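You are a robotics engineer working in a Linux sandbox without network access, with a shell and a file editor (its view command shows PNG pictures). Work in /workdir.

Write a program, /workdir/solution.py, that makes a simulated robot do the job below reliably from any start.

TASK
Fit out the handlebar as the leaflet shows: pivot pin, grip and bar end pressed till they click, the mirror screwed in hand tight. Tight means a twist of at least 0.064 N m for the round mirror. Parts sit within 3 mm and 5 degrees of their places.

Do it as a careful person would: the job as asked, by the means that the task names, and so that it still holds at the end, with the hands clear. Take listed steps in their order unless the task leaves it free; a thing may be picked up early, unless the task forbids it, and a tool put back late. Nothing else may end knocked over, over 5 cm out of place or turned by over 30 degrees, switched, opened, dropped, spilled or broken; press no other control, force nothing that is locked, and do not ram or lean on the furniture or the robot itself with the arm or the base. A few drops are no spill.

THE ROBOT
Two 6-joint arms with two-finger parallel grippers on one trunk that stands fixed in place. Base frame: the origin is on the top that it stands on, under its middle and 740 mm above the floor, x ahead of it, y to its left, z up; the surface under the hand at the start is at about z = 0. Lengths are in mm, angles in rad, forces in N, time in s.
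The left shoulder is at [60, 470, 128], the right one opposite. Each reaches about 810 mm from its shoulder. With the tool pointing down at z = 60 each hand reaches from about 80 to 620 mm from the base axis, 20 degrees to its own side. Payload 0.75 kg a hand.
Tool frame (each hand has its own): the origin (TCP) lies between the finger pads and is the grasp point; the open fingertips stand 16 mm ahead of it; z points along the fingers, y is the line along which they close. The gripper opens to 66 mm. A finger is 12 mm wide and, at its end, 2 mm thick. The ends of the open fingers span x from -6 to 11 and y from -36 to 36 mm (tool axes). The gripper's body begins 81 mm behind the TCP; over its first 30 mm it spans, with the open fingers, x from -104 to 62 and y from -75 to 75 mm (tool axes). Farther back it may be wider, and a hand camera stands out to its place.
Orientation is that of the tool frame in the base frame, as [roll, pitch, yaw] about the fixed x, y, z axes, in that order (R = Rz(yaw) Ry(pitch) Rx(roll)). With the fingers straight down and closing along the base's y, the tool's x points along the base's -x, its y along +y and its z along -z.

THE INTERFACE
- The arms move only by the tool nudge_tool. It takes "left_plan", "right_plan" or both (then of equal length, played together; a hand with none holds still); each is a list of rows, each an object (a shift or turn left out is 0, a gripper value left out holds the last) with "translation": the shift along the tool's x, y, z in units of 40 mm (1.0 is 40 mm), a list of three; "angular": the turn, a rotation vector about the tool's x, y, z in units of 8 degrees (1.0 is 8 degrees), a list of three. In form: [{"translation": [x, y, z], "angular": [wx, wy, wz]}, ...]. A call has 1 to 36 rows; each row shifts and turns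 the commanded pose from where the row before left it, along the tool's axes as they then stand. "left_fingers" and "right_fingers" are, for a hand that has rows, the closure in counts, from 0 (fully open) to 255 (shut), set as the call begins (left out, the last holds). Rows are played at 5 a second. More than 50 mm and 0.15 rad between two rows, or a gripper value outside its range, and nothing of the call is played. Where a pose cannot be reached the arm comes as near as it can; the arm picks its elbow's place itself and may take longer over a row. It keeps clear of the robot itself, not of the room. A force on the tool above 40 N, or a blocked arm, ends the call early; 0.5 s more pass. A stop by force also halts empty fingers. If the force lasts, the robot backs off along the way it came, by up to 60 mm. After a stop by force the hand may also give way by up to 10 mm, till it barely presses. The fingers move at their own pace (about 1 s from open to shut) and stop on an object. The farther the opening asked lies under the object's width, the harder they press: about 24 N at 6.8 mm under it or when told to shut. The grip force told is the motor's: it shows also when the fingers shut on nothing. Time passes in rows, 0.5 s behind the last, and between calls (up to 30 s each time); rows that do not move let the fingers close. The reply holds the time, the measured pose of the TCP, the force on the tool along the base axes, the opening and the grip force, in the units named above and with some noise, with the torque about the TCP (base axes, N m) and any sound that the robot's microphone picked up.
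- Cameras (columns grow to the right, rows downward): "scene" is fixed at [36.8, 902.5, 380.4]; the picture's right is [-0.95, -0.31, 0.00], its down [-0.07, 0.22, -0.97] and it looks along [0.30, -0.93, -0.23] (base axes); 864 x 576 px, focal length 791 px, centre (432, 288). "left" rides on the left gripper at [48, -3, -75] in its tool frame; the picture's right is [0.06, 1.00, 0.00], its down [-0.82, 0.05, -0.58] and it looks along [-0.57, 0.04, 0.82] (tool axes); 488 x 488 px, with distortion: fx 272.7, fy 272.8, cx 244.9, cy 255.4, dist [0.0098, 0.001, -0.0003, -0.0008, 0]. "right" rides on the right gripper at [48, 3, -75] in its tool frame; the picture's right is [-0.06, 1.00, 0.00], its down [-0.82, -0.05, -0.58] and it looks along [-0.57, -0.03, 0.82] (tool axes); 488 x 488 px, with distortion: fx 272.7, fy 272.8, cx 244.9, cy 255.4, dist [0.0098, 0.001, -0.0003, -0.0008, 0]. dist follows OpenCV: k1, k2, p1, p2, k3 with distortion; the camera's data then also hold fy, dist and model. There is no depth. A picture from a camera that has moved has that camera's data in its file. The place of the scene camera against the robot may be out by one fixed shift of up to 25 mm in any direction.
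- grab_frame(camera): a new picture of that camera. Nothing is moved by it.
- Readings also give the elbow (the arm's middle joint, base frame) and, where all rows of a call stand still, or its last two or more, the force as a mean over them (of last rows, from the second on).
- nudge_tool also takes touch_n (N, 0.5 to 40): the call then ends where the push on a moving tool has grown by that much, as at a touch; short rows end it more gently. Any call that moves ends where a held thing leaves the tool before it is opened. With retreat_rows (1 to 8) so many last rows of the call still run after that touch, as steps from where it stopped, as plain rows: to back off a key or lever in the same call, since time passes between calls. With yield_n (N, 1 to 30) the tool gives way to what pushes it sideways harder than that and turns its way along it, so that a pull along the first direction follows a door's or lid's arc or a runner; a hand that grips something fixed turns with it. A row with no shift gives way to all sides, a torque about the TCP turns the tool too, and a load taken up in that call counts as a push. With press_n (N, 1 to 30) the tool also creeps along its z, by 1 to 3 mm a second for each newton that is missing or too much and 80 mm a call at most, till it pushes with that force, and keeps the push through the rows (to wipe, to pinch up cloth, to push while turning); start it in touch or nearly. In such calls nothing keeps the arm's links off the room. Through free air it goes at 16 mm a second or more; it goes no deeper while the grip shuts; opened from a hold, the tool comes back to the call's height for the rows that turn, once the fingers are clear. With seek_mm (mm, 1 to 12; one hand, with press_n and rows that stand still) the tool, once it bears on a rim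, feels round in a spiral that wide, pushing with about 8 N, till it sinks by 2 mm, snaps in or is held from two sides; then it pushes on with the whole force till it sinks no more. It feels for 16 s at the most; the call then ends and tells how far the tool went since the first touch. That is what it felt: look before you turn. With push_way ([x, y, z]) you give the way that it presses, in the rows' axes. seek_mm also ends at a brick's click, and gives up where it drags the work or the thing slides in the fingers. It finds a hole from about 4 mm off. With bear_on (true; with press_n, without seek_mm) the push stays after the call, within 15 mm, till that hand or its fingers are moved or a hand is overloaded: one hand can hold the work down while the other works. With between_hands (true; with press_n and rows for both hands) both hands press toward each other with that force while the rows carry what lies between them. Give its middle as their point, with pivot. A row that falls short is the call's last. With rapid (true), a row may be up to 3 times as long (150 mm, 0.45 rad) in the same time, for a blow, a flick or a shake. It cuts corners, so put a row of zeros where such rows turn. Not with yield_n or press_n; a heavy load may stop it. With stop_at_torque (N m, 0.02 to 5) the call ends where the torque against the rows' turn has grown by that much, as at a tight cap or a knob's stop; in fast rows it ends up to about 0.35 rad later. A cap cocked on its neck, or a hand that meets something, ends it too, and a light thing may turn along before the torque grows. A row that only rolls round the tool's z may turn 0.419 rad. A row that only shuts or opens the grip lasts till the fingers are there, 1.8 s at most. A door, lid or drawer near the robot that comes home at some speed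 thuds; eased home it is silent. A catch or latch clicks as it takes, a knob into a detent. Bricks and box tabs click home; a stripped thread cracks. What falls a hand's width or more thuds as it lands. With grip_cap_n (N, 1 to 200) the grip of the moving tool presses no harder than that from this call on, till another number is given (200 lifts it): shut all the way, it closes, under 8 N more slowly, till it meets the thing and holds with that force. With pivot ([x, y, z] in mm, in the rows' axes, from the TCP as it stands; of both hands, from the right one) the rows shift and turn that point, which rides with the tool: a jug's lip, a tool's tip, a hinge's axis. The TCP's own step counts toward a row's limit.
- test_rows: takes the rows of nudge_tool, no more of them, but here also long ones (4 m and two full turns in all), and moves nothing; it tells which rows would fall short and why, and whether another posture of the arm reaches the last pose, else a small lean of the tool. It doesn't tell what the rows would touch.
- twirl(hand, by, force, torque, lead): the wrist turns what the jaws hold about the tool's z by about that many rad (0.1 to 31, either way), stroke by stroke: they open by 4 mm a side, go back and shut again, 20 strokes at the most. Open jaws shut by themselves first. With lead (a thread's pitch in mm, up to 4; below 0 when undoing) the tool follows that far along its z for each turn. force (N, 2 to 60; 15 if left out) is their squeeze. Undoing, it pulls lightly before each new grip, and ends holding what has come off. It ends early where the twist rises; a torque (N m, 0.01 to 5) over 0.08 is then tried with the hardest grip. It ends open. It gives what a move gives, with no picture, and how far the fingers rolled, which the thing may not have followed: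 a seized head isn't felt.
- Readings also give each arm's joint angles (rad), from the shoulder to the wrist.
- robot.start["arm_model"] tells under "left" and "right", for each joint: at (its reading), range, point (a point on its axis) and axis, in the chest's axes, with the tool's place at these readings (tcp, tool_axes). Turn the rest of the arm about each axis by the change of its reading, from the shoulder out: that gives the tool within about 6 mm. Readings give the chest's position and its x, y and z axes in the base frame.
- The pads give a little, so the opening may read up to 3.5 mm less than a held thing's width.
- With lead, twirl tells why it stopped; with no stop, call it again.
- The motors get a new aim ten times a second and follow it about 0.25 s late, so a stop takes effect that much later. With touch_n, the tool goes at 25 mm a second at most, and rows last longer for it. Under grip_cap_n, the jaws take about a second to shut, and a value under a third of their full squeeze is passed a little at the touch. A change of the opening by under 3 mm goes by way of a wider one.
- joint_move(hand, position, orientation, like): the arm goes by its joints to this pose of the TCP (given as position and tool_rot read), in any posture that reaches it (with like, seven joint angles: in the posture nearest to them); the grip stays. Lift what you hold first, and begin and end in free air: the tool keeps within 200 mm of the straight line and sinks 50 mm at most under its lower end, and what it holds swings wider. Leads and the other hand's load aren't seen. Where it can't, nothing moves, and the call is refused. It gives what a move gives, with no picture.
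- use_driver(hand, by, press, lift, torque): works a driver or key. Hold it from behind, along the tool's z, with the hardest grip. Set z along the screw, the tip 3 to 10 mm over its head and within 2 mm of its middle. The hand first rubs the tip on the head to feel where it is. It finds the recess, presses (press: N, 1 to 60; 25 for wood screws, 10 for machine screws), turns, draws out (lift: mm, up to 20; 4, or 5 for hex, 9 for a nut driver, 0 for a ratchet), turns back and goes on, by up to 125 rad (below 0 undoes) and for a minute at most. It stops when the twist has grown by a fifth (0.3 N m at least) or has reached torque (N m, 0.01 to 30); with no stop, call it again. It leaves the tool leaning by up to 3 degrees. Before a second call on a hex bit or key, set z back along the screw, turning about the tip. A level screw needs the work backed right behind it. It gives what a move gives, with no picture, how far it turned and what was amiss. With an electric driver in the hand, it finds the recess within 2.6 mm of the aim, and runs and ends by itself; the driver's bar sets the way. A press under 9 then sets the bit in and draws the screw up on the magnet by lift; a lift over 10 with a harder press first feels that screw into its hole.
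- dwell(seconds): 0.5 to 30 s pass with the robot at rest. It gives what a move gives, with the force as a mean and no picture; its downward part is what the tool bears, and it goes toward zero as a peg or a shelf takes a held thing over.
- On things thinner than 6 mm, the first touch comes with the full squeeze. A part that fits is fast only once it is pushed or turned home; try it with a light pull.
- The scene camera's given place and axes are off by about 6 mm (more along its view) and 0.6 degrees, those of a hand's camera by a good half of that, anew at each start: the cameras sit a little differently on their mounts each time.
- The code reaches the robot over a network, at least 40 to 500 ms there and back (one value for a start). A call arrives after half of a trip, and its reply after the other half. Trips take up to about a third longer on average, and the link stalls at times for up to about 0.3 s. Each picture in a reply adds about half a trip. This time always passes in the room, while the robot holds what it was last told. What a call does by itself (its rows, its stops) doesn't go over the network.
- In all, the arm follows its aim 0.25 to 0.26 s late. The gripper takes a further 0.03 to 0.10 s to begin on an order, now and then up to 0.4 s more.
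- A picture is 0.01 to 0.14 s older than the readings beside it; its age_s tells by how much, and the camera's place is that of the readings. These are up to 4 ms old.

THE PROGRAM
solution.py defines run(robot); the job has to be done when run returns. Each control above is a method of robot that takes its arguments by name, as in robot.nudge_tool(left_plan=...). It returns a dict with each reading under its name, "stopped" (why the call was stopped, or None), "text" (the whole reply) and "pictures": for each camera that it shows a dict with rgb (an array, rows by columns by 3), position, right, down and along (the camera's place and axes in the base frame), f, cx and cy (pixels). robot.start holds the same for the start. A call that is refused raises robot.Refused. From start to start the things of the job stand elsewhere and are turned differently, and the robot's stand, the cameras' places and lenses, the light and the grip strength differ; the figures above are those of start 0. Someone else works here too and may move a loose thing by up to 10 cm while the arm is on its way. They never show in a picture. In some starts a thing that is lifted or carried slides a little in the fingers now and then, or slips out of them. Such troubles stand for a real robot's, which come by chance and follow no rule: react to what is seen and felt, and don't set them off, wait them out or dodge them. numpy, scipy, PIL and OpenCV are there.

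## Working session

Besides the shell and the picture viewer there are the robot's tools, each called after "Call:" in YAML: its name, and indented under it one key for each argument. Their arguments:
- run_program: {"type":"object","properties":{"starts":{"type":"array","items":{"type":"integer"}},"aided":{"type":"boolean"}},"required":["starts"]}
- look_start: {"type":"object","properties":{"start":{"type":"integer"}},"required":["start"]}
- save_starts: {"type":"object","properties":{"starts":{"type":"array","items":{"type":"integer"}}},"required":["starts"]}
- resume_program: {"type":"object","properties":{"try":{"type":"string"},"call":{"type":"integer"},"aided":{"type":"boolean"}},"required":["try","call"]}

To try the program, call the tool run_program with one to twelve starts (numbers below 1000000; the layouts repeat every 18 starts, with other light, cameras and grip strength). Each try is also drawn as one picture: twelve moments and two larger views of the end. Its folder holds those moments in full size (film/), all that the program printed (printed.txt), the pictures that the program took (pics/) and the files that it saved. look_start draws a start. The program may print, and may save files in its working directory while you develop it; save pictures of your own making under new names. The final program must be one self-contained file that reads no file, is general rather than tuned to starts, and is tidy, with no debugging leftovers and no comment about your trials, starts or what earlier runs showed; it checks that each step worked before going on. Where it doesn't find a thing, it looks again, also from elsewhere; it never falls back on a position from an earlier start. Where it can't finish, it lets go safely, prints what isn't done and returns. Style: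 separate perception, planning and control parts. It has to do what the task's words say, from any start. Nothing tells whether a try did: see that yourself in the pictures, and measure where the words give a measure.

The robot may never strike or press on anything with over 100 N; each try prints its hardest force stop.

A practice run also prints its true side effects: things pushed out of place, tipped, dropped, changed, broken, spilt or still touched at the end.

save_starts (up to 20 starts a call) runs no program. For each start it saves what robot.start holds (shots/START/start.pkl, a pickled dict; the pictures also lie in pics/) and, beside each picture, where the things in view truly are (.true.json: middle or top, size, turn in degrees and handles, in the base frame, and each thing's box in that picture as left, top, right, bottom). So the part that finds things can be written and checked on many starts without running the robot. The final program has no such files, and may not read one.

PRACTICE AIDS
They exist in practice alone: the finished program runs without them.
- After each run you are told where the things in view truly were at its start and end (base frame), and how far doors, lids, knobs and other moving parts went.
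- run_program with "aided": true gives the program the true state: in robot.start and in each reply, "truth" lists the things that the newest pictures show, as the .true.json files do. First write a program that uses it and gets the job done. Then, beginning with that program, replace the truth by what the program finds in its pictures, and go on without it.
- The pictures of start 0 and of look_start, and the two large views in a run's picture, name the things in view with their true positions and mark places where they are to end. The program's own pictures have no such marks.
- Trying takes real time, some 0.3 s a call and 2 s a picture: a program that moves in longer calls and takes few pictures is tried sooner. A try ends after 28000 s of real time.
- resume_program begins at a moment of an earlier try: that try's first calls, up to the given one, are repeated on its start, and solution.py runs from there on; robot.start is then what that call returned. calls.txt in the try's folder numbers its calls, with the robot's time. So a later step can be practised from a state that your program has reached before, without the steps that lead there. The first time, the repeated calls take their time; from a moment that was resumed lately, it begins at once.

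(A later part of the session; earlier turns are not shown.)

View /tmp/ring.png

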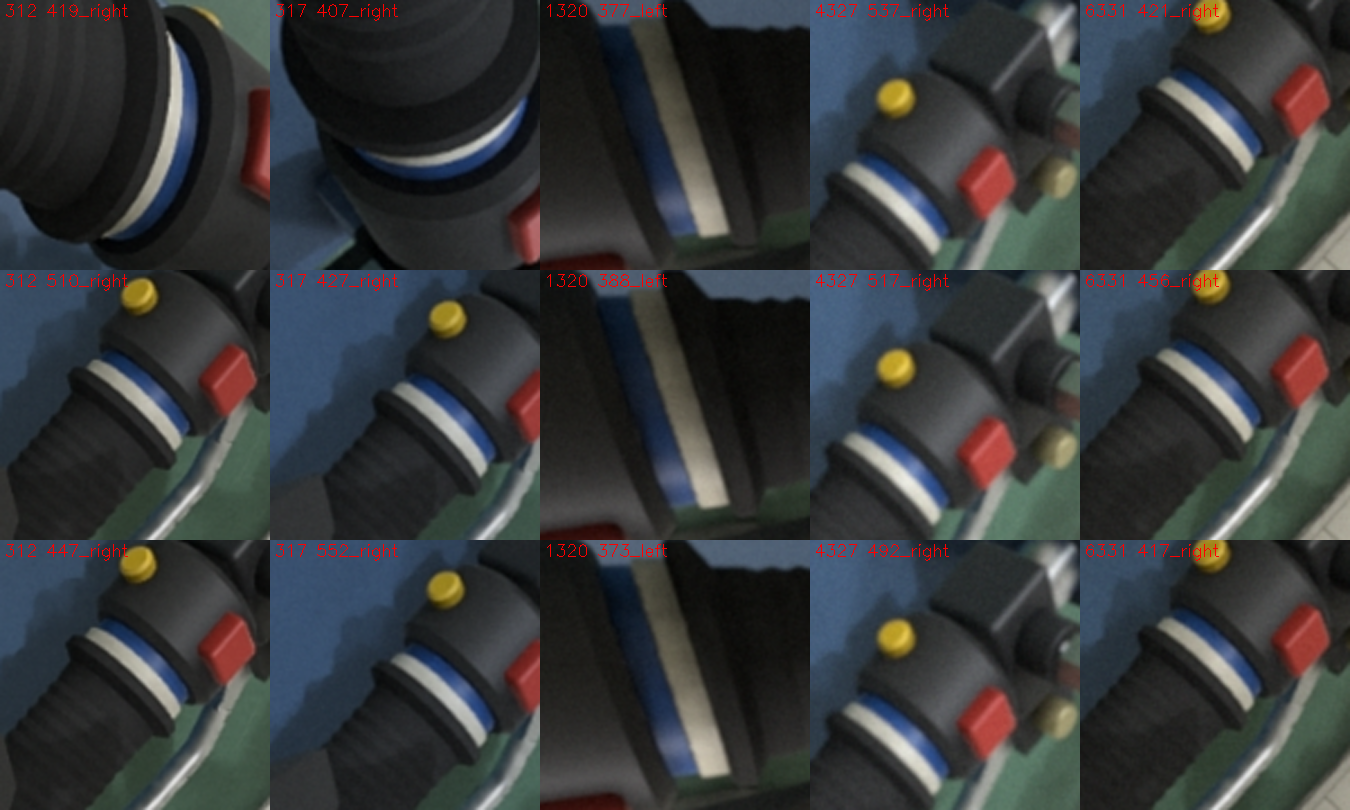

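```bash
cd /workdir; sed -n 1,32p solution.py; grep -n "^# [A-Z]" solution.py; grep -n "print(\|^import\|^from\|open(\|pickle\|imwrite\|truth" solution.py; grep -n -i -E "#.*(trial|earlier|start [0-9]|run [0-9]|tested|was seen|found that|measured)|\"\"\".*(trial|earlier run|tested|measured)" solution.py; cmp solution.py /tmp/clean_041.py && echo unchanged
```

```text
"""Fit out a handlebar: lever, pivot pin, thrust ring, throttle tube, grip, bar end, mirror.

Lengths are in mm and angles in rad unless a name says otherwise. Poses are 4 x 4 matrices.
"""
import contextlib
import copy
import functools
import itertools
from dataclasses import dataclass, replace

import cv2
import numpy as np
from scipy import fft
from scipy.spatial import ConvexHull
from scipy.spatial.transform import Rotation

# ======================================================================================
# Geometry
# ======================================================================================

DEG = np.pi / 180
EX, EY, EZ = np.eye(3)


def rotation(vector):
    return cv2.Rodrigues(np.asarray(vector, float).reshape(3, 1))[0]


def rotation_vector(matrix):
    return Rotation.from_matrix(matrix[:3, :3]).as_rotvec()


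18:# Geometry
202:# The things of the job
204:# Stub frame: origin under the middle of the plate, x along the bar to its free end, y to the
373:# The arms' kinematics
456:# Perception: pictures and the fitting of shapes to their edges
459:# Ranges of log(red / green), log(blue / green) and log(brightness / the mat's) for each paint.
782:# Perception: one Kalman filter for the poses of all things and the errors of both arms
1025:# Perception: finding things whose place is not known
1271:# Planning: clearances, paths, grasps and places to look from
1774:# Control
1973:# Skills: moving about, looking, taking and letting go
2164:# How far from its seat each part first meets the stub, and where on the part that happens.
2442:# Skills: fitting the parts
2684:# The job
5:import contextlib
6:import copy
7:import functools
8:import itertools
9:from dataclasses import dataclass, replace
11:import cv2
12:import numpy as np
13:from scipy import fft
14:from scipy.spatial import ConvexHull
15:from scipy.spatial.transform import Rotation
2801:                print(f"{name}: {setback}")
2830:        print("Not done: " + "; ".join(name for name, _ in steps) if steps else "The handlebar is fitted out.")
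unchanged
```

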